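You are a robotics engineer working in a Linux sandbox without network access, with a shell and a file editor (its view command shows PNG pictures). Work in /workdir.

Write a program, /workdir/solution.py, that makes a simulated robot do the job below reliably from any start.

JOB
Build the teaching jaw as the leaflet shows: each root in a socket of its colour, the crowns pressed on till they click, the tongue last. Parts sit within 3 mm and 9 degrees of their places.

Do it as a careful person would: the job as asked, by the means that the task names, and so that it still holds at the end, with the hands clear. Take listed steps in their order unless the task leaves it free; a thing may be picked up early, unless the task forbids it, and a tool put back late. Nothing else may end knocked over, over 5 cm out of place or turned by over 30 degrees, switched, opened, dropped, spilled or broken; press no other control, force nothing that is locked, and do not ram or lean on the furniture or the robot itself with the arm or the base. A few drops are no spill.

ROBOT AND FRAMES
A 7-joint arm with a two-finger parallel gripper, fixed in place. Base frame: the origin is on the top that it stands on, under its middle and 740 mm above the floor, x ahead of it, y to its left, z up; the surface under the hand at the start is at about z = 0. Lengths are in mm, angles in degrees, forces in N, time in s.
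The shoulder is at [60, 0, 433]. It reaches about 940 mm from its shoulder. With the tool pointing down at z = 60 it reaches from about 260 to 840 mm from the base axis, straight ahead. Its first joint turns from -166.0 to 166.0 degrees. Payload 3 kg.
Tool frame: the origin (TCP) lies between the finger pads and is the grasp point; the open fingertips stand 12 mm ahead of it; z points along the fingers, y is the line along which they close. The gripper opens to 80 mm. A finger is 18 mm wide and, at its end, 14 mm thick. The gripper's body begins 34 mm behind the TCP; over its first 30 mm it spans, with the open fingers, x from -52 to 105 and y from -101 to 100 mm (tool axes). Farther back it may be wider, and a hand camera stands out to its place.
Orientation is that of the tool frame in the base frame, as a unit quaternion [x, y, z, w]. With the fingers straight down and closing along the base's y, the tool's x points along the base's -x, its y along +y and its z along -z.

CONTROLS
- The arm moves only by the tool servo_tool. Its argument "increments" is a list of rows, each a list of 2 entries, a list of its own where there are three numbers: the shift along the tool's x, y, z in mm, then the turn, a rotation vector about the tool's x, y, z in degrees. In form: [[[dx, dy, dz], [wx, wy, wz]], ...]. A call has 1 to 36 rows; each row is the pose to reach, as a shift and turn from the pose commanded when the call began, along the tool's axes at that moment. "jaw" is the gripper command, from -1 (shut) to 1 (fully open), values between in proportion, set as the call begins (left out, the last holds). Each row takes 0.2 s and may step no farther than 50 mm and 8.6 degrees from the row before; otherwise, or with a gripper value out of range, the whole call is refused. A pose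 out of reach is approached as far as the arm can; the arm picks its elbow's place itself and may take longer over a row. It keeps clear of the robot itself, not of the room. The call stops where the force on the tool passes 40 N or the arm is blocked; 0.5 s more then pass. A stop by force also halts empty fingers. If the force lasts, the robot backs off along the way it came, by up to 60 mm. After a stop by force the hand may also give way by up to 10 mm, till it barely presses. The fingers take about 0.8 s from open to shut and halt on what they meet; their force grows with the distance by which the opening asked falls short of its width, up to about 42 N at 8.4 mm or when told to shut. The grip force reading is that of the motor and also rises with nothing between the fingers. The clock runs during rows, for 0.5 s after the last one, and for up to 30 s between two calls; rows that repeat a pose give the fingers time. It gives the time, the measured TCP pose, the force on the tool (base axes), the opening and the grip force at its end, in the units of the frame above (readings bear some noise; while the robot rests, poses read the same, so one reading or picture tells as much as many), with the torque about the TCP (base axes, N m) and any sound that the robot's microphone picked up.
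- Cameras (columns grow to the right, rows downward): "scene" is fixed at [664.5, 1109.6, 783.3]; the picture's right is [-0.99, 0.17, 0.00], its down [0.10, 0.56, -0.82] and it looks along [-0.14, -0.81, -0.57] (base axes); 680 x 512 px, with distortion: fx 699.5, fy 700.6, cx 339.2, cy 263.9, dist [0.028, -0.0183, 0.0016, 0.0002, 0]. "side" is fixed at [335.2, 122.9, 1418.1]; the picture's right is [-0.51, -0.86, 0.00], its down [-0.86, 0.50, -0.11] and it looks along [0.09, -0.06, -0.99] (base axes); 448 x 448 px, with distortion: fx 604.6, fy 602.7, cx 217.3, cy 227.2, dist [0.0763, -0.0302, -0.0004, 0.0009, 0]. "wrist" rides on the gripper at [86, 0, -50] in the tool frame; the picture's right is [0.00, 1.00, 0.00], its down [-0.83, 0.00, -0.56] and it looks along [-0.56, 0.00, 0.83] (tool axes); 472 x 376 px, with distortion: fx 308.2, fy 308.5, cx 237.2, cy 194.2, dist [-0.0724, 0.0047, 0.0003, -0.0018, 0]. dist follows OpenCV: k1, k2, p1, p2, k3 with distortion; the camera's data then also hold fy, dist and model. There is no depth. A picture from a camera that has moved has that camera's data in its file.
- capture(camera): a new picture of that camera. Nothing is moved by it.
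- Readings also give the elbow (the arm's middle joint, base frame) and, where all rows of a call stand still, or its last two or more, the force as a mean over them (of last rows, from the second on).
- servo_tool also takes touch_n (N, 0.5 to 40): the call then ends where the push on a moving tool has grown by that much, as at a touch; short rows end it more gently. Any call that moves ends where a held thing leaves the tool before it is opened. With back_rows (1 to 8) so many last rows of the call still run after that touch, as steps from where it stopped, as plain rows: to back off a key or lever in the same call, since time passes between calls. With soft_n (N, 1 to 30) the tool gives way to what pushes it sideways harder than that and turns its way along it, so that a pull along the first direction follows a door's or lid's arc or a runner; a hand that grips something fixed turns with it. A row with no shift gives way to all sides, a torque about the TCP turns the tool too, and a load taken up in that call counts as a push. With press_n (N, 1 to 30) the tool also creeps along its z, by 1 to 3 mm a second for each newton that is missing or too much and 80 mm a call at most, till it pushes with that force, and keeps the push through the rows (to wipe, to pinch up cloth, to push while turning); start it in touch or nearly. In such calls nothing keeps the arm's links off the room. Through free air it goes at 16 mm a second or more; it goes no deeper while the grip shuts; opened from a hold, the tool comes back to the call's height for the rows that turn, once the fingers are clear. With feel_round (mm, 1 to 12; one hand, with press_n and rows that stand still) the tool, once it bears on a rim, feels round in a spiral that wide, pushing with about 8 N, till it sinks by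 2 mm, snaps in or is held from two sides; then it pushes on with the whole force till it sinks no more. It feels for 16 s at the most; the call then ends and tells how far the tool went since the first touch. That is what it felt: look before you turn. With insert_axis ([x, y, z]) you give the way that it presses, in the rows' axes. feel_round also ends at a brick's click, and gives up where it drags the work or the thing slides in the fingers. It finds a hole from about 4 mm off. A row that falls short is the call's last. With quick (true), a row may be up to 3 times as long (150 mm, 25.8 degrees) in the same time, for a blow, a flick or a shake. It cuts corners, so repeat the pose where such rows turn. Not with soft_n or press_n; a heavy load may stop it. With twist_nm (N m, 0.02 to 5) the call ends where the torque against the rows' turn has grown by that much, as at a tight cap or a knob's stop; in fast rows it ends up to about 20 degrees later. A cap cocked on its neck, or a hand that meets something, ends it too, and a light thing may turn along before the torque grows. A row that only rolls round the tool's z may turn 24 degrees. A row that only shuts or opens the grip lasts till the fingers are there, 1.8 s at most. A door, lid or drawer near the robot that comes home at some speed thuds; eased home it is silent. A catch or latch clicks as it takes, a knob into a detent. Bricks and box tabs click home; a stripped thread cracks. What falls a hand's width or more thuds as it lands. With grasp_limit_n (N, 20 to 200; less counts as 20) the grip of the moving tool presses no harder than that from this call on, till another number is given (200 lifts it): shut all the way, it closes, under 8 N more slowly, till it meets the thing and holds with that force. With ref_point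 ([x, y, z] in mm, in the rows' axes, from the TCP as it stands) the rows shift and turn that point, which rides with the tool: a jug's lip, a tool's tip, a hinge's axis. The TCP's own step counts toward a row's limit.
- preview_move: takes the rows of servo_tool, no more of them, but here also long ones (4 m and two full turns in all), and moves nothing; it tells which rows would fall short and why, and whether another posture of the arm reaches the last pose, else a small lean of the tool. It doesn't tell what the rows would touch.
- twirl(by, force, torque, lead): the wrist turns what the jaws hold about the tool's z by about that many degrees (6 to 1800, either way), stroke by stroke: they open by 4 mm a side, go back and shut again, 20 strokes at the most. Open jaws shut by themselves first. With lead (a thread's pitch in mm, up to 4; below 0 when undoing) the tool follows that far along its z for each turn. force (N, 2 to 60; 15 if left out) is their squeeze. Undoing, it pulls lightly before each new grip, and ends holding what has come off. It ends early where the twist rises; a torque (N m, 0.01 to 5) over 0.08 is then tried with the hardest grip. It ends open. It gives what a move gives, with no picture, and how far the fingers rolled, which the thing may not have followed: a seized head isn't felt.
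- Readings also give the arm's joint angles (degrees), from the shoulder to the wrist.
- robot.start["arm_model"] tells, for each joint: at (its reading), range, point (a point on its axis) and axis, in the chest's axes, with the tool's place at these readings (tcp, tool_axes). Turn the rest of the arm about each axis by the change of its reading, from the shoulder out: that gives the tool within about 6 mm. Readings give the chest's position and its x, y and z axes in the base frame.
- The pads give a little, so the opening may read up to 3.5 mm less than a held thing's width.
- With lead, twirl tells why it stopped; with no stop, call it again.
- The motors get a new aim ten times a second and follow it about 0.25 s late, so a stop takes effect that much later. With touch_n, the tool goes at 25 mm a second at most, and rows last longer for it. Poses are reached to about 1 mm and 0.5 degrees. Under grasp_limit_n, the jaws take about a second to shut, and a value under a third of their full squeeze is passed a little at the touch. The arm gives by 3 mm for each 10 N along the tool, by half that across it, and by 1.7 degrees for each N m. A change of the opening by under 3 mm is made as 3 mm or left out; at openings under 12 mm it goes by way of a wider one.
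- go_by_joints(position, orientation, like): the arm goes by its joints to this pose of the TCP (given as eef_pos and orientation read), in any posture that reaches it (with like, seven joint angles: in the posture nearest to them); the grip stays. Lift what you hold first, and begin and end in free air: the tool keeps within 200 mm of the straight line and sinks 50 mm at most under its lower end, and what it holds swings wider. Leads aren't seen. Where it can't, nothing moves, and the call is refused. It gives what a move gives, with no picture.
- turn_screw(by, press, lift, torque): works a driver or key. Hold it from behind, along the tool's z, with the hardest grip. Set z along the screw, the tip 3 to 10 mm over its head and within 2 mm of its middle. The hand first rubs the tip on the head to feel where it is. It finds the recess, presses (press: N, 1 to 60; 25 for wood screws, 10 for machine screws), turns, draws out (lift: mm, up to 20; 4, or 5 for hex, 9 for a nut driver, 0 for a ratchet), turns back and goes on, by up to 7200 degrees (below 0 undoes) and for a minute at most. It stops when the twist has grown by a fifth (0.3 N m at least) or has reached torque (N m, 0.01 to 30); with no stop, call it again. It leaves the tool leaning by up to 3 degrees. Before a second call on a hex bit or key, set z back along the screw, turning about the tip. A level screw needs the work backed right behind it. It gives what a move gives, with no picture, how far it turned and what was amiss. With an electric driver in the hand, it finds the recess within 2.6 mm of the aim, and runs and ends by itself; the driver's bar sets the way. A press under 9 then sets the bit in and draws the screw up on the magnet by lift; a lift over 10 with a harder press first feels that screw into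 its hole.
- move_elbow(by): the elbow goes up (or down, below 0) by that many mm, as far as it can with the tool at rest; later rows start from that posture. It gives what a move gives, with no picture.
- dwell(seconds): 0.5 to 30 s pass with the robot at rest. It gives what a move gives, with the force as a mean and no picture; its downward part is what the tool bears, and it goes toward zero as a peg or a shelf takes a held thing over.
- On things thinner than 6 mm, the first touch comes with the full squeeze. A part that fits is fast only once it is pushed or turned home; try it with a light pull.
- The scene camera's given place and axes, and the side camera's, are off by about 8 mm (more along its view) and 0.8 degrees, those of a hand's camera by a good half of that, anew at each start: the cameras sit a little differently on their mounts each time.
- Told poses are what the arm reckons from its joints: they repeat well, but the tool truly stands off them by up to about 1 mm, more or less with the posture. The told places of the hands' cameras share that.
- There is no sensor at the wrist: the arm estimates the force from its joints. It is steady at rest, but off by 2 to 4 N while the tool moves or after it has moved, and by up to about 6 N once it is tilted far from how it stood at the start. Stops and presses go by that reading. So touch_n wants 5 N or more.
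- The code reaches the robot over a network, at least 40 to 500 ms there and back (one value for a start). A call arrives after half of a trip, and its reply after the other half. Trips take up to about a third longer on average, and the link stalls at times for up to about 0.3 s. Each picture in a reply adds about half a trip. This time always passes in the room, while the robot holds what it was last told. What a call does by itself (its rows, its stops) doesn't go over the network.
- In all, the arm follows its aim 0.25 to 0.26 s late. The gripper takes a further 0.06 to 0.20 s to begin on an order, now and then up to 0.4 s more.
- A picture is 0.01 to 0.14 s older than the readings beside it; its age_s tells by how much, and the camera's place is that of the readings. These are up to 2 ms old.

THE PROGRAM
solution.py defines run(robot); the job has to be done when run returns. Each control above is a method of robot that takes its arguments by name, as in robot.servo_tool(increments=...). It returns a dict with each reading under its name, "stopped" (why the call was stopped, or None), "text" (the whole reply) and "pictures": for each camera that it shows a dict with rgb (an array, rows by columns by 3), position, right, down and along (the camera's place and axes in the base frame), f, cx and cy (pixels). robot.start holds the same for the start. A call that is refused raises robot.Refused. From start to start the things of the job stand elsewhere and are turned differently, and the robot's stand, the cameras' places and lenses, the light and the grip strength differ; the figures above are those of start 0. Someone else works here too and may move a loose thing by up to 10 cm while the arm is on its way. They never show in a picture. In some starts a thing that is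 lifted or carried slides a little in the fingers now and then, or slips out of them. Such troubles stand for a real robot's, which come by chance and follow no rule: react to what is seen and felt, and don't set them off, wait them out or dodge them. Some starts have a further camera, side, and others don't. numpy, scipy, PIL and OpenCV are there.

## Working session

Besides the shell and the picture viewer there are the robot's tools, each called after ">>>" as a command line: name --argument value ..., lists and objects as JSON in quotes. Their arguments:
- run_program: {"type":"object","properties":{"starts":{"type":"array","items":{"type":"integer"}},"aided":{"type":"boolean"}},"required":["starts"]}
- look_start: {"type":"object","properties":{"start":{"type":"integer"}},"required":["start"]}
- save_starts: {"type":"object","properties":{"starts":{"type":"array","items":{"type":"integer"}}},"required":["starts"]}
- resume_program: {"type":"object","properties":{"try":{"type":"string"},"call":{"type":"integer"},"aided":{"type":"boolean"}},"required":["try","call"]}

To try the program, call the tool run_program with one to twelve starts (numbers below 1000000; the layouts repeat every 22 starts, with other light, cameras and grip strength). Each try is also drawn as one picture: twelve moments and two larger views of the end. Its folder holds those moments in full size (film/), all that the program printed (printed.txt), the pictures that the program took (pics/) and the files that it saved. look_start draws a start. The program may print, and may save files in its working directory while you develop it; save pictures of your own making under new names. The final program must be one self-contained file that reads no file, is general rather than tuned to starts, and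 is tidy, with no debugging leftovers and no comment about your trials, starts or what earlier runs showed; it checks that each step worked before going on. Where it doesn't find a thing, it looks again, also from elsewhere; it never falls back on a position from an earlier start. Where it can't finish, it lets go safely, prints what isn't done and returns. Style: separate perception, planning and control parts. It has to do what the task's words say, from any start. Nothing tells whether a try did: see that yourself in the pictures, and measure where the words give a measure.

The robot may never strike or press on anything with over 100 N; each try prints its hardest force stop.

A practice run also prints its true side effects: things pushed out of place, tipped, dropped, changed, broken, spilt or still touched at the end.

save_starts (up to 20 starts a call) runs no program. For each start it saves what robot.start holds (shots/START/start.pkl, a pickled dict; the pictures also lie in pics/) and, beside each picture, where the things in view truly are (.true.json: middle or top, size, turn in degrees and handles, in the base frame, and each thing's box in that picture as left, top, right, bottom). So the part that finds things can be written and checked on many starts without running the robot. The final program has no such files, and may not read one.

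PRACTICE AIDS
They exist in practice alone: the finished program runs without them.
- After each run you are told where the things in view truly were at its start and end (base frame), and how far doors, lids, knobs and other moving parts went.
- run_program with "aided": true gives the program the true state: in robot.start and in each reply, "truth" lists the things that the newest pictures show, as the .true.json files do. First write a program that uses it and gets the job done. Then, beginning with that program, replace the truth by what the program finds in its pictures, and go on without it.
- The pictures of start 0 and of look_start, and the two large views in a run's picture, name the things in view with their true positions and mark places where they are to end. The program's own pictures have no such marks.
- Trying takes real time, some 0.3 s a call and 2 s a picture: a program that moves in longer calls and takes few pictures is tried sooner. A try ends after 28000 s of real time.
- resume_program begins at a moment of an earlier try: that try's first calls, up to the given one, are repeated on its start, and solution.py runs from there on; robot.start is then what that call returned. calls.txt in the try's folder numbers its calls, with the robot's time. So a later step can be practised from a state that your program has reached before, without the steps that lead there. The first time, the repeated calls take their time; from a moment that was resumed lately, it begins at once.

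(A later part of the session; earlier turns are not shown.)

```bash
cd /workdir; cat src/23_parts.py
```

```text
# ======================================================================================
# Perception: finding the loose parts
# ======================================================================================

PART_COLOURS = sorted({colour for kind in KINDS for colour in kind.colours} - {"mirror"})
GREYISH = ("metal", "white")
# The parts' colours that tell against a backdrop; against any other they tell nothing.
TELLING = {"table": set(PART_COLOURS) - {"black"},
           "grey": set(PART_COLOURS) - {"black", *GREYISH},
           "pink": {"ivory"}}
CELL = 4
FAINT, DIM, CLEAR = 0.08, 0.13, 0.3


def grey_tops(view, known):
    """Masks of the evenly lit tops of the trays and the jaw's plate, and of the trays' holes."""
    tops, holes = np.zeros((2, *view.usable.shape), np.uint8)
    for thing in known:
        if thing.shape in HOLES:
            plate = thing.shape.pieces[0]
            view.paint(tops, place(thing.pose, plate[plate[:, 2] > 0] * (0.95, 0.97, 1)), 1)
        if thing.shape is TRAY:
            for x, y, _ in HOLES[TRAY]:
                view.paint(holes, place(thing.pose, block([x - 14, x + 14], [y - 14, y + 14], [TRAY_HEIGHT])), 1)
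    return tops & view.usable > holes, holes > 0


def cues(view, known):
    """For each pixel: how much it looks like a loose part, and how high the known thing behind it reaches."""
    tones = view.raw - view.camera.cast
    like = {colour: likeness(tones, colour) for colour in {*PART_COLOURS, *TELLING}}
    backdrops = [*TELLING, None]
    backdrop, height = np.zeros(view.usable.shape, np.uint8), np.zeros(view.usable.shape, np.float32)
    for thing in known:
        for colour, piece in zip(thing.shape.colours, thing.shape.pieces):
            corners = place(thing.pose, piece)
            mask = np.zeros_like(backdrop)
            view.paint(mask, corners, backdrops.index(colour if colour in TELLING else None))
            backdrop = np.maximum(backdrop, mask)
            height = np.maximum(height, (mask > 0) * np.float32(corners[:, 2].max()))
    backdrop = cv2.dilate(backdrop, np.ones((3, 3)))
    odd = np.zeros_like(height)
    for number, (colour, telling) in enumerate(TELLING.items()):
        here = np.max([like[its] for its in telling], 0) * (1 - like[colour]) * (1 - like["table"])
        odd[backdrop == number] = here[backdrop == number]
    tops, holes = grey_tops(view, known)
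    tops &= backdrop == backdrops.index("grey")
    if tops.sum() > 200:
        darker = np.median(tones[tops, 0]) - tones[tops, 0]
        odd[tops] = np.maximum(odd[tops], ((darker - 0.2) / 0.15).clip(0, 1) * (1 - like["table"][tops]))
    height[like["table"] > 0.6] = 0
    return np.dstack([odd * view.usable, np.where(view.usable & ~holes, height, 1e4)])


class Evidence:
    """Cells above the table, with how well the views agree that a loose part fills them."""

    def __init__(self, views, known, table, low, high):
        self.views, self.known, self.maps = views, known, [cues(view, known) for view in views]
        self.cells = lattice(*(np.arange(a, b, CELL, dtype=float) for a, b in zip(low, high)), np.arange(2, 68, CELL))
        inside = table.margin(self.cells[:, :, 0]) > 15
        self.filled = np.zeros(self.cells.shape[:3], np.float32)
        coarse = self.agreement(self.cells[::2, ::2, ::2])
        likely = ndimage.maximum_filter(coarse, 3).repeat(2, 0).repeat(2, 1).repeat(2, 2) > 0.3
        likely = likely[tuple(map(slice, self.filled.shape))] & inside[..., None]
        self.filled[likely] = self.agreement(self.cells[likely])
        for thing in known:
            self.explain(thing, 1)

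    def weights(self, points):
        """Yields each view with the points' pixels, how odd these look and how much they say."""
        for view, image in zip(self.views, self.maps):
            pixels = view.project(points)
            odd, height = np.moveaxis(sample(image, pixels), -1, 0)
            yield view, pixels, odd, np.where(points[..., 2] > height, sample(view.usable, pixels), odd)

    def agreement(self, points):
        votes = total = 0
        for _, _, odd, weight in self.weights(points):
            votes, total = votes + odd * weight, total + weight * (2 - odd)
        return votes / (total + 1)

    def colours(self, points):
        """For each of the parts' colours, how often it shows at the points."""
        votes, total = np.zeros((len(PART_COLOURS), len(points))), 0.5
        for view, pixels, odd, weight in self.weights(points):
            tones = view.tones(pixels)
            votes += [weight * likeness(tones, colour) * (odd if colour in GREYISH else 1) for colour in PART_COLOURS]
            total = total + weight
        return dict(zip(PART_COLOURS, votes / total))

    def borne_out(self, fits):
        """The fits that still count. Trays are grey too, so a grey part counts as far as it stands out from them."""
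        for found in fits:
            if set(found.thing.shape.colours) & set(GREYISH):
                points = place(found.thing.pose, np.vstack(list(stuffing(found.thing.shape).values())))
                outside = np.min([depth(points, thing) for thing in self.known], 0) > 0
                share = (self.agreement(points) * outside).sum() / (outside.sum() + 1)
                found.paint *= np.clip((share - 0.15) / 0.2, 0, 1)
        return [found for found in fits if found.score > FAINT]

    def explain(self, thing, margin):
        filled = self.filled > 0.1
        self.filled[filled] *= depth(self.cells[filled], thing) > margin

    def clear(self, cells):
        self.filled[tuple(np.round((cells - self.cells[0, 0, 0]) / CELL).astype(int).T)] = 0

    def take_lump(self):
        """The cells and weights of the strongest lump that is left, or None."""
        strength = ndimage.uniform_filter(self.filled * (self.filled > 0.3), 3) * (self.filled > 0.3)
        peak = np.unravel_index(strength.argmax(), strength.shape)
        if strength[peak] < 0.12:
            return None
        box = tuple(slice(max(0, k - 25), k + 26) for k in peak)
        labels, _ = ndimage.label(self.filled[box] > 0.3, np.ones((3, 3, 3)))
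        lump = labels == labels[tuple(k - part.start for k, part in zip(peak, box))]
        return self.cells[box][lump], self.filled[box][lump]


def depth(points, thing):
    """How far outside the thing the points lie, below zero inside."""
    along = place(inverse(thing.pose), points) @ FACETS.T
    return np.min([(along - bounds).max(-1) for bounds in thing.shape.bounds], 0)


@functools.cache
def stuffing(kind):
    """Points that fill a kind's shape, by colour."""
    points = (kind.middle + block(*[np.arange(-half + 1, half, kind.radius / 7) for half in kind.half]))
    inside = np.array([(points @ FACETS.T < bounds).all(1) for bounds in kind.bounds])
    return {colour: points[inside[np.array(kind.colours) == colour].any(0)]
            for colour in set(kind.colours) - {"mirror"}}


def resting_height(spot, known):
    """Where a part's foot stands at this spot: in a hole or socket, on a tray or the jaw's plate, or on the table."""
    for thing in known:
        if thing.shape in HOLES and depth(np.r_[spot[:2], 5], thing) < 0:
            holes = place(thing.pose, HOLES[thing.shape])
            misses = np.linalg.norm((holes - spot)[:, :2], axis=1)
            return holes[misses.argmin()] if misses.min() < 9 else np.r_[spot[:2], thing.shape.pieces[0][:, 2].max()]
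    return np.r_[spot[:2], 0]


TUMBLES = np.array([flat(0, 0, 0, heading) @ pose(turn=(0, tilt, 0)) @ flat(0, 0, 0, roll)
                    for tilt, count in ((25, 6), (55, 10), (88, 16), (180, 1))
                    for heading in np.arange(count) * 360 / count for roll in range(0, 360, 90)])


def guesses(cells, weights, evidence, known, kinds):
    """Likely kinds and poses for a lump: (upright ones, tumbled ones)."""
    low = cells.min(0) - 3 * CELL
    box = lattice(*(np.arange(a, b, CELL) for a, b in zip(low, cells.max(0) + 3.5 * CELL)))
    colours = {colour: share.reshape(box.shape[:3]) for colour, share in evidence.colours(box.reshape(-1, 3)).items()}
    centre = np.average(cells, 0, weights)
    for reach in (40, 25):
        nearness = np.exp(-(np.linalg.norm(cells - centre, axis=1) / reach) ** 2)
        centre = np.average(cells, 0, weights * nearness + 1e-9)

    def rate(kind, poses):
        shares = []
        for colour, points in stuffing(kind).items():
            at = (points @ poses[:, :3, :3].transpose(0, 2, 1) + poses[:, None, :3, 3] - low) / CELL
            shares.append(ndimage.map_coordinates(colours[colour], np.moveaxis(at, -1, 0), order=1).mean(1))
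        return np.prod(shares, 0) ** (1 / len(shares))

    upright, tumbled = [], []
    spots = [resting_height(centre + shift, known) for shift in block(*[np.arange(-12, 13, 4)] * 2, [0])]
    for kind in kinds:
        if min(colours[colour].max() for colour in stuffing(kind)) < 0.1:
            continue
        yaws = np.arange(0, 360 if kind.keyed else 180, 45)
        poses = np.array([pose(spot) for spot in spots]) @ np.array([flat(0, 0, 0, yaw) for yaw in yaws])[:, None]
        poses = poses.reshape(-1, 4, 4)
        rates = rate(kind, poses).reshape(len(yaws), -1)
        upright += [(rates.max(), Thing(kind, poses[k * len(spots) + row.argmax()])) for k, row in enumerate(rates)]
        poses = pose(centre) @ TUMBLES @ pose(-kind.middle)
        poses[:, 2, 3] -= np.minimum(0, (kind.corners @ poses[:, 2, :3].T + poses[:, 2, 3]).min(0))
        for step in (8, 4, 2):
            shifts = np.vstack([np.zeros(3), step * np.eye(3), -step * np.eye(3)])
            tries = np.repeat(poses[:, None], len(shifts), 1)
            tries[..., :3, 3] += shifts
            rates = rate(kind, tries.reshape(-1, 4, 4)).reshape(len(poses), -1)
            best = np.argsort(-rates.max(1))[:step * 4]
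            poses, rates = tries[best, rates[best].argmax(1)], rates[best].max(1)
        tumbled += [(value, Thing(kind, T)) for value, T in zip(rates, poses)]
    top = max((value for value, _ in upright + tumbled), default=0)
    return [[thing for value, thing in group if value > max(share * top, 0.05)]
            for group, share in ((upright, 0.25), (tumbled, 0.45))]


def sunk(points, thing, in_holes):
    """How deep the points reach into a thing. With in_holes, its holes give them room."""
    inside = -depth(points, thing)
    if in_holes and thing.shape in HOLES:
        local, holes = place(inverse(thing.pose), points), np.array(HOLES[thing.shape])
        beside = np.abs(local[:, None, :2] - holes[:, :2]).max(2).min(1) - HOLE_HALF
        inside = np.minimum(inside, np.maximum(beside, holes[0, 2] - local[:, 2]))
    return inside.max()


def rests(thing, known):
    """Whether the thing is borne by the table, a tray or the jaw, and sinks into nothing."""
    corners = np.vstack([place(thing.pose, thing.shape.corners), thing.middle])
    lowest = corners[:, 2].min()
    if lowest < -4 or any(sunk(corners, other, thing.shape.rooted) > 5 for other in known):
        return False
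    return lowest < 5 or any(depth(corners - 4 * UP, other).min() < 0 for other in known if other.shape in HOLES)


def stood(thing, known):
    """The thing set upright where it is."""
    return Thing(thing.shape, flat(*resting_height(thing.middle, known), yaw_of(thing.pose)))


def nearest_views(views, spot, known):
    views = [view for view in views if view.sees(spot) and not hidden(view.eye, spot[None], known)[0]]
    return sorted(views, key=lambda view: np.linalg.norm(view.eye - spot))[:7]


def around(spot, things, reach=200):
    return [thing for thing in things if np.linalg.norm(thing.middle - spot) < thing.shape.radius + reach]


def contest(upright, tumbled, views, known, merit):
    """Fits the guesses, with a preference for upright ones. Gives the best fit of each likely kind, best first."""
    def refine(things, slack):
        rough = [fit(thing, views, [3, 2], slack, known) for thing in things]
        rough = sorted(zip(map(merit, rough), rough), key=lambda result: -result[0])
        firsts = {found.thing.shape: found for value, found in rough[::-1] if value > 0.4 * rough[0][0]}
        chosen = {*firsts.values(), *(found for _, found in rough[:4])}
        return [fit(found.thing, views, [2, 1.5, 1, 1], slack, known) for found in chosen]

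    free = refine(tumbled, FREE)
    upright = upright + [stood(found.thing, known) for found in free if tilt_of(found.thing.pose) < 12]
    results = [(merit(found), found) for found in refine(upright, UPRIGHT)]
    results += [(0.85 * merit(found), found) for found in free if tilt_of(found.thing.pose) > 6]
    results = sorted((result for result in results if result[1].score > FAINT and rests(result[1].thing, known)),
                     key=lambda result: -result[0])
    best = {}
    for value, found in results:
        if value > 0.5 * results[0][0]:
            best.setdefault(found.thing.shape, found)
    return list(best.values())


def identify(cells, weights, evidence, known, kinds):
    """The fits that explain a lump."""
    centre = np.average(cells, 0, weights)
    return contest(*guesses(cells, weights, evidence, known, kinds), nearest_views(evidence.views, centre, known),
                   around(centre, known),
                   lambda found: found.score * (0.25 + np.average(depth(cells, found.thing) < CELL, weights=weights)))


def confirm(part, views, known):
    """The part fitted anew about where it was, however it may be turned: one fit or none."""
    turns = [pose(turn=(0, 0, yaw)) for yaw in range(0, 360 if part.shape.keyed else 180, 30)]
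    upright = [Thing(part.shape, stood(part, known).pose @ turn) for turn in turns]
    tumbled = [Thing(part.shape, part.pose @ turn) for turn in (turns if tilt_of(part.pose) > 1 else turns[:1])]
    return contest(upright, tumbled, views, around(part.middle, known), lambda found: found.score)


def overlap(a, b):
    return min(depth(a.middle, b), depth(b.middle, a)) < 3


def find_parts(views, known, table, low, high, kinds, expected=()):
    """What stands within a rectangle of the table: for each spot, the fits of the kinds that it may be."""
    evidence, fits = Evidence(views, known, table, low, high), []
    for part in expected:
        fits += evidence.borne_out(confirm(part, views, known + [one for one in expected if not overlap(part, one)]))
    parts = [found.thing for found in fits if found.score > CLEAR]
    for part in parts:
        evidence.explain(part, 10)
    while (lump := evidence.take_lump()) is not None:
        rivals = evidence.borne_out(identify(*lump, evidence, known + parts, kinds))
        if rivals and (depth(lump[0], rivals[0].thing) < CELL).any():
            fits += rivals
            parts.append(rivals[0].thing)
            evidence.explain(parts[-1], 10)
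        else:
            evidence.clear(lump[0])
    spots = {}
    for found in sorted(fits, key=lambda found: -found.score):
        first = next((thing for thing in spots if overlap(thing, found.thing)), found.thing)
        spots.setdefault(first, {}).setdefault(found.thing.shape, found)
    return list(spots.values())
```

```bash
cd /workdir; cat src/24_scene.py src/40_arm.py
```

```text
# ======================================================================================
# Perception: what is known of the table, and of the part in the fingers
# ======================================================================================

class Scene:
    def __init__(self):
        self.stand = Thing(STAND, np.eye(4))
        self.jaw = self.table = None
        self.jaw_support = 0.0
        self.fixtures = []
        self.sightings = []
        self.suspects = []
        self.filled = set()

    def seat(self, kind, number):
        return self.jaw.pose @ kind.seats[number]

    def open_seats(self, kind):
        return [number for number in range(len(kind.seats)) if (kind, number) not in self.filled]

    def failures(self, part):
        """How often work on such a part at that spot has come to nothing."""
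        return sum(other.shape is part.shape and np.linalg.norm(other.middle - part.middle) < 15
                   for other in self.suspects)

    def worth(self, found):
        return found.score * 0.6 ** self.failures(found.thing)

    @property
    def believed(self):
        """The fits that best account for the parts still to be fitted, one at most for each sighting."""
        needed = [kind for kind in KINDS for _ in self.open_seats(kind)]
        worths = np.zeros((len(self.sightings), len(needed)))
        for row, rivals in zip(worths, self.sightings):
            for kind, found in rivals.items():
                row[[kind is other for other in needed]] = self.worth(found)
        return [self.sightings[row][needed[column]] for row, column in zip(*linear_sum_assignment(-worths))
                if worths[row, column] > 0]

    def nearest(self, part):
        """The believed fit of such a part at about that spot, or None."""
        away = {found: np.linalg.norm(found.thing.middle - part.middle)
                for found in self.believed if found.thing.shape is part.shape}
        return min((found for found in away if away[found] < 25), key=away.get, default=None)

    def lacks(self, kind):
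        """Whether a part of this kind is missing or in doubt."""
        sure = [found for found in self.believed if found.thing.shape is kind and self.worth(found) > FAINT]
        return len(sure) < len(self.open_seats(kind))

    def seated(self, but=None):
        return [Thing(kind, self.seat(kind, number)) for kind, number in self.filled - {but}]

    @property
    def standing(self):
        return [self.stand, *filter(None, [self.jaw]), *self.fixtures, *self.seated()]

    @property
    def parts(self):
        return [found.thing for found in self.believed]

    @property
    def things(self):
        return self.standing + self.parts

    def things_but(self, thing):
        return [other for other in self.things if other is not thing]

    @property
    def wanted(self):
        return [kind for kind in KINDS if self.open_seats(kind)]

    def expect(self, part):
        self.sightings.append({part.shape: Fit(part, 1, 1, 100)})

    def forget(self, part):
        self.sightings = [rivals for rivals in self.sightings
                          if not any(overlap(found.thing, part) for found in rivals.values())]

    def find_jaw(self, views, calibrate=False):
        """Finds the jaw, where it was or anywhere else in the views; tells whether it did."""
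        def fitted(jaw, calibrate=False):
            seated = [Thing(kind, jaw.pose @ kind.seats[number]) for kind, number in self.filled]
            return fit_jaw(jaw, views, [self.stand, *self.fixtures, *seated, *self.parts], calibrate)

        fits = [fitted(guess) for guess in (self.jaw, spot_jaw(views)) if guess]
        best = fits and fitted(max(fits, key=lambda found: found.score).thing, calibrate)
        if not best or best.score < FAINT:
            return False
        self.jaw, self.jaw_support = best.thing, best.support
        return True

    def sight_jaw(self, view, held):
        """The jaw's pose as one view shows it, which takes up small errors of the arm; None if it seems moved."""
        found = fit_jaw(self.jaw, [view], self.things_but(self.jaw) + [held], slack=(4, 4, 0.01, 0.01, 0.01, 1))
        below = place(inverse(self.jaw.pose), held.middle)
        shift = np.linalg.norm(place(found.thing.pose, below) - held.middle)
        print("   jaw", f"{found.support:.2f}/{self.jaw_support:.2f} n{found.count} shift {shift:.1f}")  # DEV
        if found.count < 40:
            return self.jaw.pose
        return found.thing.pose if shift < 2.5 and found.support > 0.7 * self.jaw_support else None

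    def seating(self, kind, number, views):
        """The part that shows at a seat, or None, and whether it is home.

        The implant looks much like its socket, so it is told by whether its own outline or the socket's rim shows.
        """
        seat = self.seat(kind, number)
        others = [self.jaw, *self.fixtures, *self.seated((kind, number))]
        fits = [fit(Thing(kind, seat @ flat(0, 0, rise, 0)), views, [2, 1.5, 1], (0.7, 0.7, 3, 2, 2, 2), others)
                for rise in (0, 5, 10, 15, 20)]
        best = max(fits, key=lambda found: found.score * (1.2 if found is fits[0] else 1))
        proud = best.thing.pose[2, 3] - seat[2, 3]
        print("   seating", kind.name, number, f"{best.support:.2f} {best.paint:.2f} n{best.count} proud {proud:.1f}", turn_of(inverse(seat) @ best.thing.pose).round(1))  # DEV
        if kind is IMPLANT:
            shows = best.support > fit(Thing(IMPLANT_RIM, self.jaw.pose), views, [1, 0.8], FIXED, others).support
        else:
            shows = best.support * best.paint > 0.37 * self.jaw_support
        return (best.thing, abs(proud) < 2.2) if shows else (None, False)

    def find_fixtures(self, views):
        self.table, self.fixtures = Table(views), []
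        for shape in (LEAFLET, TRAY, TRAY, GLOVE_BOX, JAR):
            self.fixtures += filter(None, [find_fixture(shape, views, self.standing, self.table)])

    def find_all_parts(self, views):
        corners = place(self.jaw.pose, block([-560, 560], [-400, 400], [0]))[:, :2]
        self.sightings = find_parts(views, self.standing, self.table, corners.min(0), corners.max(0), self.wanted)

    def unmoved(self, views, centre, reach):
        """Whether the jaw and the trays about a spot stand as they did."""
        for thing in around(centre, [self.jaw] + [thing for thing in self.fixtures if thing.shape is TRAY], reach):
            again = fit(thing, views, [2, 1.5, 1], others=self.things_but(thing))
            print("   unmoved", thing.shape.name, f"{again.support:.2f} n{again.count}", np.round(difference(again.thing.pose, thing.pose), 1))  # DEV
            if again.count > 150 and (again.support < 0.2 or difference(again.thing.pose, thing.pose)[0] > 5):
                return False
        return True

    def update(self, views, centre, reach):
        """Takes in close views of a square of the table."""
        def in_sight(part):
            return (np.abs(part.middle - centre)[:2].max() < reach
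                    and len(nearest_views(views, part.middle, self.standing)) > 1)

        stale = [rivals for rivals in self.sightings if any(in_sight(found.thing) for found in rivals.values())]
        expected = [found.thing for rivals in stale for found in rivals.values() if found.thing.shape in self.wanted]
        self.sightings = [rivals for rivals in self.sightings if rivals not in stale]
        self.sightings += find_parts(views, self.things, self.table, centre[:2] - reach, centre[:2] + reach,
                                     self.wanted, expected)


def held_in(view, part, doubt):
    """How a part that was taken like this sits in the fingers; it may have slid, and in doubt also swung."""
    closing = view.tool[:3, 1]
    across = unit(np.cross(closing, UP))
    axes = np.c_[across, closing, np.cross(across, closing)]

    def best(starts, slack):
        return max((fit(start, [view], [2.5, 1.5, 1, 0.7], slack, axes=axes) for start in starts),
                   key=lambda found: found.score)

    def moved(part, slide, turn):
        grip = pose(view.tool[:3, 3])
        return Thing(part.shape, grip @ pose(-slide * UP, turn) @ inverse(grip) @ part.pose)

    side = part.pose[:3, np.abs(closing @ part.pose[:3, :2]).argmax()]
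    squaring = np.degrees(np.cross(side, closing) * np.sign(side @ closing))
    starts = [part] + [moved(part, 0, share * squaring) for share in (0.5, 1) if np.linalg.norm(squaring) > 4]
    snug, loose = (0.4, 0.4, 1, 1, 0.7, 1.5), (0.6, 0.4, 2, 1.5, 2, 2)
    found = best(starts, snug)
    tell = lambda f: f"{f.score:.2f} {((f.thing.pose - part.pose)[:3, 3] @ axes).round(1)} {(turn_of(f.thing.pose @ inverse(part.pose)) @ axes).round(1)}"  # DEV
    print("   hold", tell(found))  # DEV
    if doubt or found.score < DIM:
        slid = best([moved(found.thing, slide, pitch * closing) for slide in range(-3, 22, 3)
                     for pitch in ((-6, 0, 6) if doubt else (0,))], loose if doubt else snug)
        print("   loose", tell(slid))  # DEV
        if slid.score > max(0.17, 1.1 * found.score):
            found = slid
    return found.thing if found.score > FAINT else part




# ======================================================================================
# Control
# ======================================================================================

SQUEEZE = 36
GIVE = 0.3  # mm by which the arm gives for each newton along the tool


class Arm:
    def __init__(self, robot):
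        self.robot = robot
        self.cameras = {name: Camera(picture) for name, picture in robot.start["pictures"].items()}
        self.clicked = False
        self.read(robot.start)

    def read(self, reply, target=None):
        """Takes in the readings. Rows count from the commanded pose, which lies between target and reading."""
        self.pose = pose(reply["eef_pos"])
        self.pose[:3, :3] = Rotation.from_quat(reply["orientation"]).as_matrix()
        self.joints, self.gap = np.array(reply["joint angles"]), reply["finger_gap"]
        self.force, self.stopped = reply["ft_force"], reply.get("stopped")
        self.struck = "passed its limit" in (self.stopped or "")
        self.clicked |= any(sound in (reply.get("heard") or "") for sound in ("snap", "click"))
        self.commanded = self.pose
        if target is not None and not self.stopped and np.all(np.less(difference(self.pose, target), (2, 1))):
            self.commanded = between(self.pose, target, 0.6)

    def swing(self, target, posture):
        self.read(self.robot.go_by_joints(position=target[:3, 3].tolist(), like=np.asarray(posture).tolist(),
                                          orientation=Rotation.from_matrix(target[:3, :3]).as_quat().tolist()), target)

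    def rows(self, target, speed, hold=1):
        distance, angle = difference(self.commanded, target)
        count = int(min(35 - hold, max(distance / (0.2 * speed), angle / 6)) + 1)
        steps = [inverse(self.commanded) @ between(self.commanded, target, min(1, k / count))
                 for k in range(1, count + hold + 1)]
        return [[step[:3, 3].tolist(), turn_of(step).tolist()] for step in steps]

    def move(self, target, speed=120, hold=1, **options):
        """Goes along a straight line and tells whether it got there."""
        self.read(self.robot.servo_tool(increments=self.rows(target, speed, hold), **options), target)
        return difference(self.pose, target)[0] < 2 and not self.struck

    def feel(self, target, speed=25):
        """Goes slowly along a straight line, as far as nothing resists."""
        return self.move(target, speed, touch_n=12)

    def stay(self, rows, **options):
        self.read(self.robot.servo_tool(increments=[[[0, 0, 0], [0, 0, 0]]] * rows, **options), self.commanded)

    def open(self, width):
        self.stay(1, jaw=float(np.clip(width / 40 - 1, -1, 1)))

    def open_exactly(self, width):
        """The fingers don't make small changes, so these go by way of a wider opening."""
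        if 0.5 < abs(width - self.gap) < 3.5:
            self.open(width + 8)
        self.open(width)

    def shut(self):
        self.stay(2, jaw=-1, grasp_limit_n=SQUEEZE)

    def grip(self, narrowest):
        """Shuts the fingers on something at least that wide, and tells whether they hold it.

        Where they close at a slant, one of them could wedge against the table, so then they go in small steps.
        """
        before, gap = self.force, np.inf
        while abs(self.pose[2, 1]) > 0.03 and self.gap < gap - 2:
            gap = self.gap
            self.open(gap - 4)
            if self.stopped or self.gap < narrowest or np.linalg.norm(np.subtract(self.force, before)) > 15:
                return False
        self.shut()
        return self.gap > narrowest and not self.stopped

    def tighten(self):
        self.stay(1, jaw=-1, grasp_limit_n=200)

    def bearing(self, force):
        """The options that make a call push straight down with that force."""
        return dict(press_n=force, insert_axis=(-self.pose[2, :3]).tolist())

    def ease_off(self):
        if not self.stopped:
            self.commanded = shifted(self.pose, -GIVE * max(self.force[2], 0) * UP)
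            self.move(self.pose, 25)

    def press(self, force, rows=5, **options):
        self.stay(rows, **self.bearing(force), **options)
        self.ease_off()

    def wipe(self, way, force):
        """Goes sideways while it pushes down."""
        self.stay(3, **self.bearing(force))
        self.move(shifted(self.commanded, way), 25, **self.bearing(force))
        self.ease_off()

    def press_till_click(self):
        """Presses harder and harder, and tells whether a click has been heard."""
        for force in (18, 24, 30, 30):
            if not self.clicked:
                self.press(force)
        return self.clicked

    def look(self, name="wrist"):
        picture = self.robot.capture(camera=name)["pictures"][name]
        return View(self.cameras[name], picture, *((self.pose, self.gap) if name == "wrist" else ()))
```

```bash
cd /workdir; cat src/32_grasp.py
```

```text
# ======================================================================================
# Planning: grasps, and transfers of a part to its seat or to a spot for a better grasp
# ======================================================================================

CARRY_HEIGHT = 88
GRIP_PLAY, TIGHT_PLAY = 9, 5.5
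LEANS = np.array([10, *range(20, 71, 5), 80, *range(90, 181, 15)])
# Ways out of a site, once the hand has risen clear of the part: straight up, or slanting to get from under something.
EXITS = [UP] + [place(flat(0, 0, 0, heading), unit(np.array([1, 0, 0.7]))) for heading in range(0, 360, 45)]


@dataclass(eq=False)
class Grasp:
    """The tool's pose in the part's frame, the width between the pads, and by how much more they open."""
    pose: np.ndarray
    width: float
    play: float

    @property
    def lean(self):
        return 180 - tilt_of(self.pose)


@dataclass(eq=False)
class Site:
    """Where a grasp takes or leaves a part, and how the arm gets there: from the hover by way of the entry."""
    grasp: Grasp
    rest: np.ndarray
    cost: float = 0.0
    seat: int = None
    entry: np.ndarray = None
    hover: np.ndarray = None
    posture: np.ndarray = None

    @property
    def tool(self):
        return self.rest @ self.grasp.pose

    def way_out(self, tool):
        """The entry and the hover for a tool pose that has been corrected a little."""
        return [shifted(tool, (stop - self.tool)[:3, 3]) for stop in (self.entry, self.hover)]


def cheapest(sites):
    return sorted((site for site in sites if site.cost < np.inf), key=lambda site: site.cost)


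@functools.lru_cache(100)
def grasps_along(kind, heading, roll):
    """Poses, widths and costs of the grasps that close along one direction and meet the kind well inside the pads."""
    frame = flat(0, 0, kind.grip, heading) @ pose(turn=(roll, 0, 0))
    cells = block(np.arange(-24, 25), [0], np.arange(-28, 23))
    front, back = np.full(len(cells), -np.inf), np.full(len(cells), np.inf)
    for piece in kind.pieces:
        sides = ConvexHull(place(inverse(frame), piece)).equations
        facing = sides[:, 1] + 1e-9
        crossing = -(cells @ sides[:, :3].T + sides[:, 3]) / facing
        low, high = crossing[:, facing < 0].max(1), crossing[:, facing > 0].min(1)
        front, back = np.where(low < high, [np.maximum(front, high), np.minimum(back, low)], [front, back])
    cells, front, back = (values[front > back] for values in (cells, front, back))
    askew = abs(wrap(heading, 90))
    found = []
    for lean in (0, *LEANS, *-LEANS):
        shifts = np.unique(block(-np.sign(lean) * np.array([0, 4, 7, 9, 11]), [0], [-12, -8, -4, 0, 3, 6, 9]), axis=0)
        turned = downward((0, 0, 0), 0, lean)
        inset = ((9, 1, 12) - np.abs((cells - shifts[:, None]) @ turned[:3, :3]))[..., ::2].min(-1)
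        (near, far), inner = ((np.where(inset > edge, back, 99).min(1), np.where(inset > edge, front, -99).max(1))
                              for edge in (-1.5, 2.5))
        width = far - near
        slope = width - (inner[1] - inner[0])
        costs = (abs(lean) / 30 + askew / 15 + min(askew / 5, 1) + abs(roll) / 4 + np.abs(shifts).sum(1) / 10
                 + 2 * slope)
        poses = np.tile(turned, (len(shifts), 1, 1))
        poses[:, :3, 3] = shifts + np.outer(near + far, (0, 0.5, 0))
        good = ((inset > 2.5).sum(1) > 20) & (slope < 1.8) & (width < 80 - GRIP_PLAY)
        found.append((frame @ poses[good], width[good], costs[good]))
    return [np.concatenate(column) for column in zip(*found)]


def closings(part):
    """Groups of closing directions (heading, roll) in the part's frame, each with its play, the soundest first."""
    headings = range(0, 360, 15)
    groups = [[(heading, 0) for heading in headings if abs(wrap(heading, 90)) in askew]
              for askew in ([0], [15], [30, 45])]
    if tilt_of(part.pose) > 5:
        level_heading = round(np.degrees(np.arctan2(part.pose[2, 1], part.pose[2, 0])))
        groups[0] += [(level_heading, 0), (level_heading + 180, 0)]
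    rolled = [list(itertools.product(headings, (-roll, roll))) for roll in (10, 20, 30)]
    fine = [list(itertools.product(range(0, 360, 5), (-roll, roll))) for roll in (6, 16)]
    tight = [sum(groups, []), *rolled, *fine]
    return [(group, GRIP_PLAY) for group in groups] + [(group, TIGHT_PLAY) for group in tight]


def lowered(kind, T):
    """The pose moved up or down till the part's lowest corner is on the table."""
    return shifted(T, -place(T, kind.corners)[:, 2].min() * UP)


def shaved(thing, by):
    """The thing with its faces set back, so that the hand may pass it with less than the usual margin."""
    shape = copy.copy(thing.shape)
    shape.bounds = shape.bounds - by
    return Thing(shape, thing.pose)


class Transfers:
    """Plans how to move one part: a source and a target site with the same grasp."""

    def __init__(self, planner, scene, part, start, without=None, leeway=0):
        self.planner, self.scene, self.part, self.kind, self.start = planner, scene, part, part.shape, start
        self.things = [shaved(thing, leeway) if thing.shape in BYSTANDERS else thing
                       for thing in scene.things if thing not in (part, without)]
        self.closings = closings(part)
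        self.taken = {}

    def hardship(self, paths, openings, things):
        """The cost of little room and a stretched arm along each path of tool poses; infinite where it can't be."""
        spare = self.planner.kinematics.spare(paths[:, 0])
        costs = np.where((spare > 4) & (paths[:, 0, 2, 2] < -0.3), np.exp(-np.abs(spare) / 12), np.inf)
        possible = np.flatnonzero(costs < np.inf)
        for batch in np.array_split(possible, len(possible) // 200 + 1) if len(possible) else ():
            hands = np.array([hand_balls(round(opening)) for opening in openings[batch]])
            gaps = room(carried(paths[batch], hands[:, None]), things, 12).min(1)
            margin = np.minimum(gaps[:, :FINGER_BALLS].min(1) - 0.3, gaps[:, FINGER_BALLS:].min(1) / 2.5 - 1)
            costs[batch] += np.where(margin > 0, 0.5 / (0.4 + np.abs(margin)), np.inf)
        return costs

    def roomy(self, sites, path, things):
        if sites:
            openings = np.array([site.grasp.width + site.grasp.play for site in sites])
            for site, cost in zip(sites, self.hardship(np.array([path(site) for site in sites]), openings, things)):
                site.cost += cost
        return cheapest(sites)

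    def leaving(self, site, direction):
        """A copy of the site with its way out in that direction."""
        balls = carried(site.tool, hand_balls(round(site.grasp.width)))
        lowest = min((balls[:, 2] - balls[:, 3]).min(), place(site.rest, self.kind.corners)[:, 2].min())
        entry = shifted(site.tool, 30 * UP)
        hover = shifted(entry, direction * max(0, CARRY_HEIGHT - 30 - lowest) / direction[2])
        return replace(site, entry=entry, hover=hover, cost=site.cost + 2 * (direction is not UP))

    def reachable(self, sites):
        kinematics = self.planner.kinematics
        low, costs = self.planner.reach(np.array([site.tool for site in sites]), self.things, self.start)
        high, valid = kinematics.solve(np.array([site.hover for site in sites]), low)
        valid &= room(self.planner.links(high), self.things).min(1) > 8
        for site, cost, posture in zip(sites, np.where(valid, costs + kinematics.strain(high), np.inf), high):
            site.cost, site.posture = site.cost + cost + 4 * self.planner.failures_at(site.tool), posture
        return cheapest(sites)

    def accessible(self, sites, things, limit, exits):
        """The cheapest of the sites from which the hand gets out, and which the arm reaches all the way."""
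        def path(site):
            return [shifted(start, share * (end - start)[:3, 3]) for share in (0.2, 0.45, 0.7, 1)
                    for start, end in ((site.tool, site.entry), (site.entry, site.hover))]

        chosen = []
        for first in range(0, min(len(sites), 3000), 50):
            options = [self.roomy([self.leaving(site, direction) for site in sites[first:first + 50]], path, things)
                       for direction in exits]
            batch = list({(site.grasp, id(site.rest)): site for site in cheapest(sum(options, []))[::-1]}.values())
            chosen += self.reachable(batch) if batch else []
            if len(chosen) >= limit:
                break
        return cheapest(chosen)[:limit]

    def sources(self, group, exits):
        things = self.things + [self.part]
        if group not in self.taken:
            sites, (directions, play) = [], self.closings[group]
            for direction in directions:
                poses, widths, costs = grasps_along(self.kind, *direction)
                costs = costs + self.hardship((self.part.pose @ poses)[:, None], widths + play, things)
                sites += [Site(Grasp(poses[k], widths[k], play), self.part.pose, costs[k] + 2 * (play < GRIP_PLAY))
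                          for k in np.flatnonzero(costs < np.inf)]
            self.taken[group] = cheapest(sites)
        if (group, len(exits)) not in self.taken:
            self.taken[group, len(exits)] = self.accessible(self.taken[group], things, 150, exits)
        return self.taken[group, len(exits)]

    def target(self, sites):
        """The best of these target sites, or None."""
        found = self.accessible(self.roomy(sites, lambda site: [site.tool], self.things), self.things, 10, EXITS[:1])
        return found[0] if found else None

    def best(self, targets_of, groups, count):
        """The cheapest pair of a source and a target, from the first group of closings that has one, or None."""
        for group, exits in itertools.product(range(groups), (EXITS[:1], EXITS[1:])):
            sources = {source.grasp: source for source in self.sources(group, exits)[:count]}
            if target := self.target([replace(target, cost=target.cost + source.cost)
                                      for source in sources.values() for target in targets_of(source.grasp)]):
                return sources[target.grasp], target
        return None

    def seats(self, grasp):
        """A root may be let go a little above its socket's floor; what is pressed on needs a straight grasp."""
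        if not self.kind.rooted and grasp.lean > 14:
            return []
        return [Site(grasp, self.scene.seat(self.kind, seat) @ flat(0, 0, rise, yaw), rise / 4, seat)
                for seat in self.scene.open_seats(self.kind) for yaw in ((0,) if self.kind.keyed else (0, 180))
                for rise in ((0, 6, 12, 15) if self.kind.rooted else (0,))]

    def free_spots(self):
        """Spots on the table, well within reach and clear of all things, the nearest first."""
        spots = level(0, 25).reshape(-1, 3)
        radius = np.linalg.norm(spots - self.planner.kinematics.shoulder * (1, 1, 0), axis=1)
        spots = spots[(radius > 340) & (radius < 660) & (self.scene.table.margin(spots) > 80)]
        clear = np.min([depth(spots + 8 * UP, thing) for thing in self.things], 0) - self.kind.radius
        away = np.linalg.norm(spots - self.part.middle, axis=1)
        rating = np.where((clear > 15) & (away > 50), clear.clip(max=80) - away / 8, -np.inf)
        chosen = []
        while len(chosen) < 4 and rating.max() > -np.inf:
            chosen.append(spots[rating.argmax()])
            rating[np.linalg.norm(spots - chosen[-1], axis=1) < 70] = -np.inf
        return chosen

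    def on_table(self, grasp, attitude, cost):
        attitude = lowered(self.kind, attitude)
        if (attitude @ grasp.pose)[2, 2] > -0.3:
            return []
        return [Site(grasp, flat(*spot, yaw) @ attitude, cost + rank / 4)
                for rank, spot in enumerate(self.free_spots) for yaw in range(0, 360, 60)]

    def standing(self, grasp):
        """Sites that stand the part up; a broad one may be let go at a tilt, and rights itself."""
        tilts = (0,) if self.kind.rooted or grasp.lean < 50 else (0, 15, -15, 30, -30)
        return [site for tilt in tilts
                for site in self.on_table(grasp, pose(turn=tilt * grasp.pose[:3, 1]), abs(tilt) / 8)]

    def lying(self, grasp):
        """Sites that lay the part on its side, in the open."""
        axis = unit(grasp.pose[:3, 1] * (1, 1, 0))
        return [site for tilt in (90, -90)
                for site in self.on_table(grasp, pose(turn=tilt * axis) @ pose(-self.kind.middle), 0)]

    def direct(self):
        return self.best(self.seats, 5 if self.kind.rooted else 1, 150)

    def aside(self):
        return self.best(self.standing, len(self.closings), 60)

    def plan(self):
        """Straight to the seat, unless that is much more awkward than standing the part up in the open first."""
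        direct = self.direct()
        if direct and direct[1].cost < 7:
            return direct
        staged = self.aside()
        if staged and direct:
            there = stood(Thing(self.kind, staged[1].rest), [])
            onward = Transfers(self.planner, self.scene, there, self.start, self.part).direct()
            risk = 2 * self.kind.radius / self.kind.half[0] - 3
            return staged if onward and staged[1].cost + onward[1].cost + risk < direct[1].cost else direct
        if staged or direct or tilt_of(self.part.pose) < 10:
            return staged or direct
        return self.best(self.lying, len(self.closings), 20)

    def onward(self, grasp, to_seat):
        """The best target for a part that is already in the fingers, or None."""
        for targets_of in (self.seats, self.standing, self.lying)[not to_seat:]:
            if target := self.target(targets_of(grasp)):
                return target
        return None

    def cramp(self, way):
        """How awkward the part would lie after sliding this way; infinite if it can't go there."""
        corners = place(self.part.pose, self.kind.corners[::3]) + np.linspace(0.2, 1, 5)[:, None, None] * way
        gaps = np.min([depth(corners, thing).min(1) for thing in self.things], 0)
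        spot = self.part.middle + way
        if gaps.min() < 1.5 or self.scene.table.margin(spot) < self.kind.radius + 20:
            return np.inf
        overhead = room(np.array([[*spot[:2], 110, 0]]), self.things, 110)[0]
        radius = np.linalg.norm((spot - self.planner.kinematics.shoulder)[:2])
        return ((110 - overhead) / 15 + max(25 - gaps[-1], 0) / 8 + abs(radius - np.clip(radius, 300, 680)) / 30
                + np.linalg.norm(way) / 60)

    def dragging(self):
        """Sites between which the shut fingertips, bearing on the part, draw it into the open; or None."""
        corners = place(self.part.pose, self.kind.corners)
        if corners[:, 2].min() > 3:
            return None
        top = corners[corners[:, 2] > corners[:, 2].max() - 2].mean(0)
        sites = []
        for heading, lean, spin in itertools.product(range(0, 360, 15), range(0, 61, 10), range(0, 360, 15)):
            tool = downward(top, heading, lean) @ flat(0, 0, 0, spin)
            tool = tool @ pose((*np.tanh(8 * tool[2, :2]) * (9, 14), -FINGERTIP))
            sites.append(Site(Grasp(inverse(self.part.pose) @ tool, 0, 0), self.part.pose,
                              lean / 20 + 6 * np.abs(tool[2, :2]).min()))
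        sources = self.accessible(self.roomy(sites, lambda site: [site.tool], self.things), self.things, 40, EXITS)
        sources = {source.grasp: source for source in sources}
        ways = [place(flat(0, 0, 0, heading), (length, 0, 0)) for heading in range(0, 360, 20) for length in (35, 70)]
        targets = [Site(grasp, shifted(self.part.pose, way), source.cost + cramp)
                   for way, cramp in zip(ways, map(self.cramp, ways)) for grasp, source in sources.items()]
        target = self.target(self.roomy(cheapest(targets), lambda site: [
            between(sources[site.grasp].tool, site.tool, share) for share in (0.15, 0.4, 0.7)], self.things))
        return target and (sources[target.grasp], target)
```

```bash
cd /workdir; sed -n 1,260p src/50_job.py
```

```text
# ======================================================================================
# The job
# ======================================================================================

# Before the table has been seen, the hand keeps high; after that, above anything that a part could be.
UNSEEN = Thing(Shape("unseen things", [(None, block([170, 1300], [-1000, 1100], [0, 270])),
                                       (None, block([-300, 1300], [240, 1100], [0, 270])),
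                                       (None, block([-300, 1300], [-1000, -150], [0, 270]))]), np.eye(4))
LOW_THINGS = Thing(Shape("low things", [(None, block([-300, 1300], [-1000, 1100], [0, 60]))]), np.eye(4))


class Setback(Exception):
    """A step didn't go as planned."""


class Job:
    def __init__(self, robot):
        self.arm = Arm(robot)
        self.planner = Planner(Kinematics(robot.start))
        self.scene = Scene()
        self.ceiling = UNSEEN
        self.held = self.as_taken = None
        self.way_out = []
        self.trail = []
        self.last_seen = None
        self.searched = []
        self.unclicked = set()
        self.doubtful = False

    # ---- getting about

    @property
    def obstacles(self):
        return self.scene.things + [self.ceiling]

    @property
    def in_hand(self):
        """The held part in the base frame; self.held has it in the tool's."""
        return Thing(self.held.shape, self.arm.pose @ self.held.pose)

    def hand(self):
        """The hand, and the part that it holds, as balls."""
        balls = hand_balls(round(self.arm.gap))
        if self.held is None:
            return balls
        corners = place(self.held.pose, self.held.shape.corners[::5])
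        return np.vstack([balls, np.c_[corners, np.ones(len(corners))]])

    def check_hold(self):
        if self.held is None:
            return
        if self.arm.stopped:
            self.arm.stay(2)
        if self.arm.gap < self.held.shape.half[:2].min() * 0.6:
            name, self.last_seen = self.held.shape.name, self.in_hand.middle * (1, 1, 0)
            self.held, self.searched = None, []
            raise Setback(f"the {name} slipped out of the fingers")

    def travel(self, tool, posture):
        """Swings the arm to a pose, around the obstacles; tells whether it got there."""
        arm, here = self.arm, Roadmap.START
        roads = Roadmap(self.planner, arm.joints, posture, self.trail, self.hand(), self.obstacles)
        for _ in range(12):
            if (there := roads.after(here)) is None:
                break
            target = tool if there == Roadmap.GOAL else self.planner.kinematics.forward(roads.stops[there])[0][0]
            try:
                arm.swing(target, roads.stops[there])
            except arm.robot.Refused:
                if not roads.straight(here, there):
                    roads.close(here, there)
                    continue
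                arm.move(target, 80)
            self.trail, here = [roads.stops[here], *self.trail[:4]], there
            stopped = arm.stopped or difference(arm.pose, target)[0] > 5
            self.check_hold()
            if stopped:
                print("   STOPPED", stopped)  # DEV
                return False
            if here == Roadmap.GOAL:
                return True
        print("   NO ROUTE", roads.stops[0], posture.round())  # DEV
        return False

    def enter(self, site, tool):
        """Goes down from a site's hover to the tool pose, as far as nothing resists."""
        entry, hover = self.way_out = site.way_out(tool)
        self.arm.move(hover, 60, 0)
        if np.linalg.norm((hover - entry)[:2, 3]) > 1 and not self.arm.feel(entry):
            return False
        return self.arm.feel(tool) or (not self.arm.struck and self.arm.feel(tool))

    def leave(self):
        """Goes back up the way the hand came down, or else straight up till it is clear of all low things."""
        arm = self.arm
        if self.way_out:
            (entry, hover), self.way_out = self.way_out, []
            if (rise := entry[2, 3] - arm.pose[2, 3]) > 1:
                arm.move(shifted(arm.commanded, rise * UP), 50, 0)
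                self.check_hold()
            arm.move(hover, 80)
        else:
            balls = carried(arm.pose, self.hand())
            if (rise := CARRY_HEIGHT - (balls[:, 2] - balls[:, 3]).min()) > 10:
                arm.move(shifted(arm.commanded, rise * UP), 80)
        self.check_hold()

    # ---- looking

    def tour(self, tools, spots, count):
        """Views of the spots from the most telling of these tool poses."""
        stops = list(self.planner.viewpoints(tools, spots, count, [], self.obstacles, self.scene.standing,
                                             self.arm.cameras["wrist"], self.arm.joints, self.hand()))
        views = []
        while stops:
            tool, posture = stops.pop(np.argmin([np.abs(q - self.arm.joints).max() for _, q in stops]))
            if self.travel(tool, posture):
                views.append(self.arm.look())
                if self.held is not None:
                    views[-1].cover(views[-1].usable, self.in_hand, 0)
        return views

    def overview(self, centre):
        spots = place(centre, block(np.arange(-500, 501, 50), np.arange(-320, 331, 50), [20]))
        spots = spots[(np.linalg.norm(spots[:, :2], axis=1) < 1000) & (depth(spots + 65 * UP, self.scene.stand) > 0)]
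        places = place(centre, block(np.arange(-520, 521, 130), np.arange(-390, 391, 130), [305]))
        return self.tour(np.array([downward(at, heading) for at in places for heading in range(0, 360, 45)]), spots, 20)

    def close_views(self, target, spots, distances, count):
        tools = [aimed(target, heading, pitch, distance) for heading in range(0, 360, 30)
                 for pitch in (15, 34, 50, 62) for distance in distances]
        return self.tour(np.array(tools), spots, count)

    def jaw_views(self, distance=235):
        jaw = self.scene.jaw.pose
        return self.close_views(place(jaw, (0, -10, 40)), place(jaw, [(x, y, 75) for x, y, _ in ARCH]), [distance], 6)

    def find_jaw(self):
        """Finds the jaw anew from close by, and gives the views of it."""
        scene = self.scene
        for distance in (235, 330, 235):
            before, views = scene.jaw.pose, self.jaw_views(distance)
            found = views and scene.find_jaw(views)
            print("   find jaw", found, np.round(difference(before, scene.jaw.pose), 1), f"{scene.jaw_support:.2f}")  # DEV
            if found and (distance < 300 or difference(before, scene.jaw.pose)[0] < 5):
                return views
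        raise Setback("the jaw isn't where it was")

    def survey(self):
        """Looks over the whole table. While the jaw is empty, it also serves to calibrate the hand's camera."""
        arm, scene = self.arm, self.scene
        if scene.jaw is None:
            wide = arm.look("scene")
            wide.camera.balance([wide])
            scene.jaw = spot_jaw([wide])
            arm.move(shifted(arm.pose, max(0, 310 - arm.pose[2, 3]) * UP))
        views = self.overview(scene.jaw.pose if scene.jaw else flat(470, 100, 0, 90))
        if not views:
            raise Setback("the arm finds no way over the table")
        arm.cameras["wrist"].balance(views)
        self.searched = []
        if not scene.find_jaw(views, not scene.filled):
            raise Setback("the jaw isn't to be seen")
        for view in views:
            view.settle()
        scene.find_fixtures(views)
        self.ceiling = LOW_THINGS
        close = self.jaw_views()
        scene.find_jaw(views + close, not scene.filled)
        for view in views + close:
            view.settle()
        scene.find_jaw(close)
        scene.find_fixtures(views)
        scene.find_all_parts(views + close)
        print("survey", [(k.name, len(k.seats) - len(scene.loose(k))) for k in KINDS if scene.lacks(k)], [t.shape.name for t in scene.fixtures], f"{scene.jaw_support:.2f}")  # DEV

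    def inspect(self, centre, reach, count):
        """Looks closely at a square of the table."""
        target = np.r_[centre[:2], max(20, centre[2])]
        spots = target + block(*[np.linspace(-reach, reach, 5) * 0.6] * 2, [-10, 15])
        views = self.close_views(target, spots, np.array([1, 1.25, 1.7]) * max(175, 2 * reach), count)
        if not self.scene.unmoved(views, centre, reach + 30):
            self.survey()
        if views:
            self.scene.update(views, centre, reach + 30)
        return views

    def look_about(self, spot, kinds):
        """Looks about the spot where a part was lost. It may even have dropped into its seat."""
        scene = self.scene
        if depth(spot + 5 * UP, scene.jaw) < 20:
            views = self.find_jaw()
            for kind, seat in [(kind, seat) for kind in kinds for seat in scene.open_seats(kind)]:
                if scene.seating(kind, seat, views)[1]:
                    scene.filled.add((kind, seat))
                    self.unclicked |= {kind} & set(CROWN_OF.values())
        self.inspect(spot, 110, 4)
        print("   about", spot.round(), [len(scene.loose(kind)) for kind in kinds])  # DEV

    def search(self, kinds, lost):
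        """Looks for missing parts: near where one was lost, on the trays, and then all over the table."""
        scene = self.scene
        tiles = place(scene.jaw.pose, block(np.arange(-480, 481, 160), np.arange(-320, 321, 160), [20]))
        tiles = [tile for tile in tiles if scene.table.margin(tile) > 0 and depth(tile + 65 * UP, scene.stand) > -40]
        tiles.sort(key=lambda tile: np.linalg.norm(tile - (scene.jaw.middle if lost is None else lost)))
        near = 0 if lost is None else 6
        for centre in tiles[:near] + [thing.middle for thing in scene.fixtures if thing.shape is TRAY] + tiles[near:]:
            if not any(map(scene.lacks, kinds)):
                return
            if all(np.linalg.norm(centre - done) > 30 for done in self.searched):
                self.searched.append(centre)
                self.inspect(centre, 110, 4)
                print("   search", centre.round(), [len(scene.loose(kind)) for kind in kinds])  # DEV

    # ---- taking a part

    def transfers(self, part, without=None, leeway=0):
        return Transfers(self.planner, self.scene, part, self.arm.joints, without, leeway)

    def close_up(self, part):
        """Looks closely at a part, and gives it as it really stands, with the views."""
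        views = self.inspect(part.middle, 40, 3)
        found = self.scene.nearest(part)
        if found is None:
            self.last_seen = part.middle
            raise Setback(f"the {part.shape.name} isn't where it was")
        print("   close", f"{found.support:.2f} {found.paint:.2f} n{found.count} ={found.score:.2f}")  # DEV
        if found.score < DIM and not self.scene.failures(part):
            raise Setback(f"what looks like the {part.shape.name} may be something else")
        return found.thing, views

    def make_room(self, part):
        """Puts aside a neighbour that leaves no way to take the part."""
        neighbours = [other for other in around(part.middle, self.scene.parts, 90) if other is not part]
        for other in sorted(neighbours, key=lambda other: np.linalg.norm(other.middle - part.middle))[:3]:
            if self.transfers(part, other).plan():
                other, views = self.close_up(other)
                if plan := self.transfers(other).aside():
                    return self.carry(other, views, *plan)
        raise Setback(f"there is no way to take the {part.shape.name}")

    def drag(self, part, source, target):
        """Draws a part into the open with the tips of the shut fingers."""
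        arm, way = self.arm, (target.rest - source.rest)[:3, 3]
        print("DRAG", part.shape.name, part.middle.round(), way.round(), tell_site(source, target))  # DEV
        self.planner.failed.append(source.tool)
        self.scene.suspects.append(part)
        arm.shut()
        if not self.travel(source.hover, source.posture):
            raise Setback(f"the arm finds no way to the {part.shape.name}")
        self.last_seen = part.middle + way / 2
        if self.enter(source, shifted(source.tool, 4 * UP)):
            arm.feel(shifted(source.tool, -6 * UP), 6)
            arm.wipe(way, 8)
            self.way_out = target.way_out(arm.pose) if not arm.stopped else self.way_out
        self.leave()
        arm.open(40)
```

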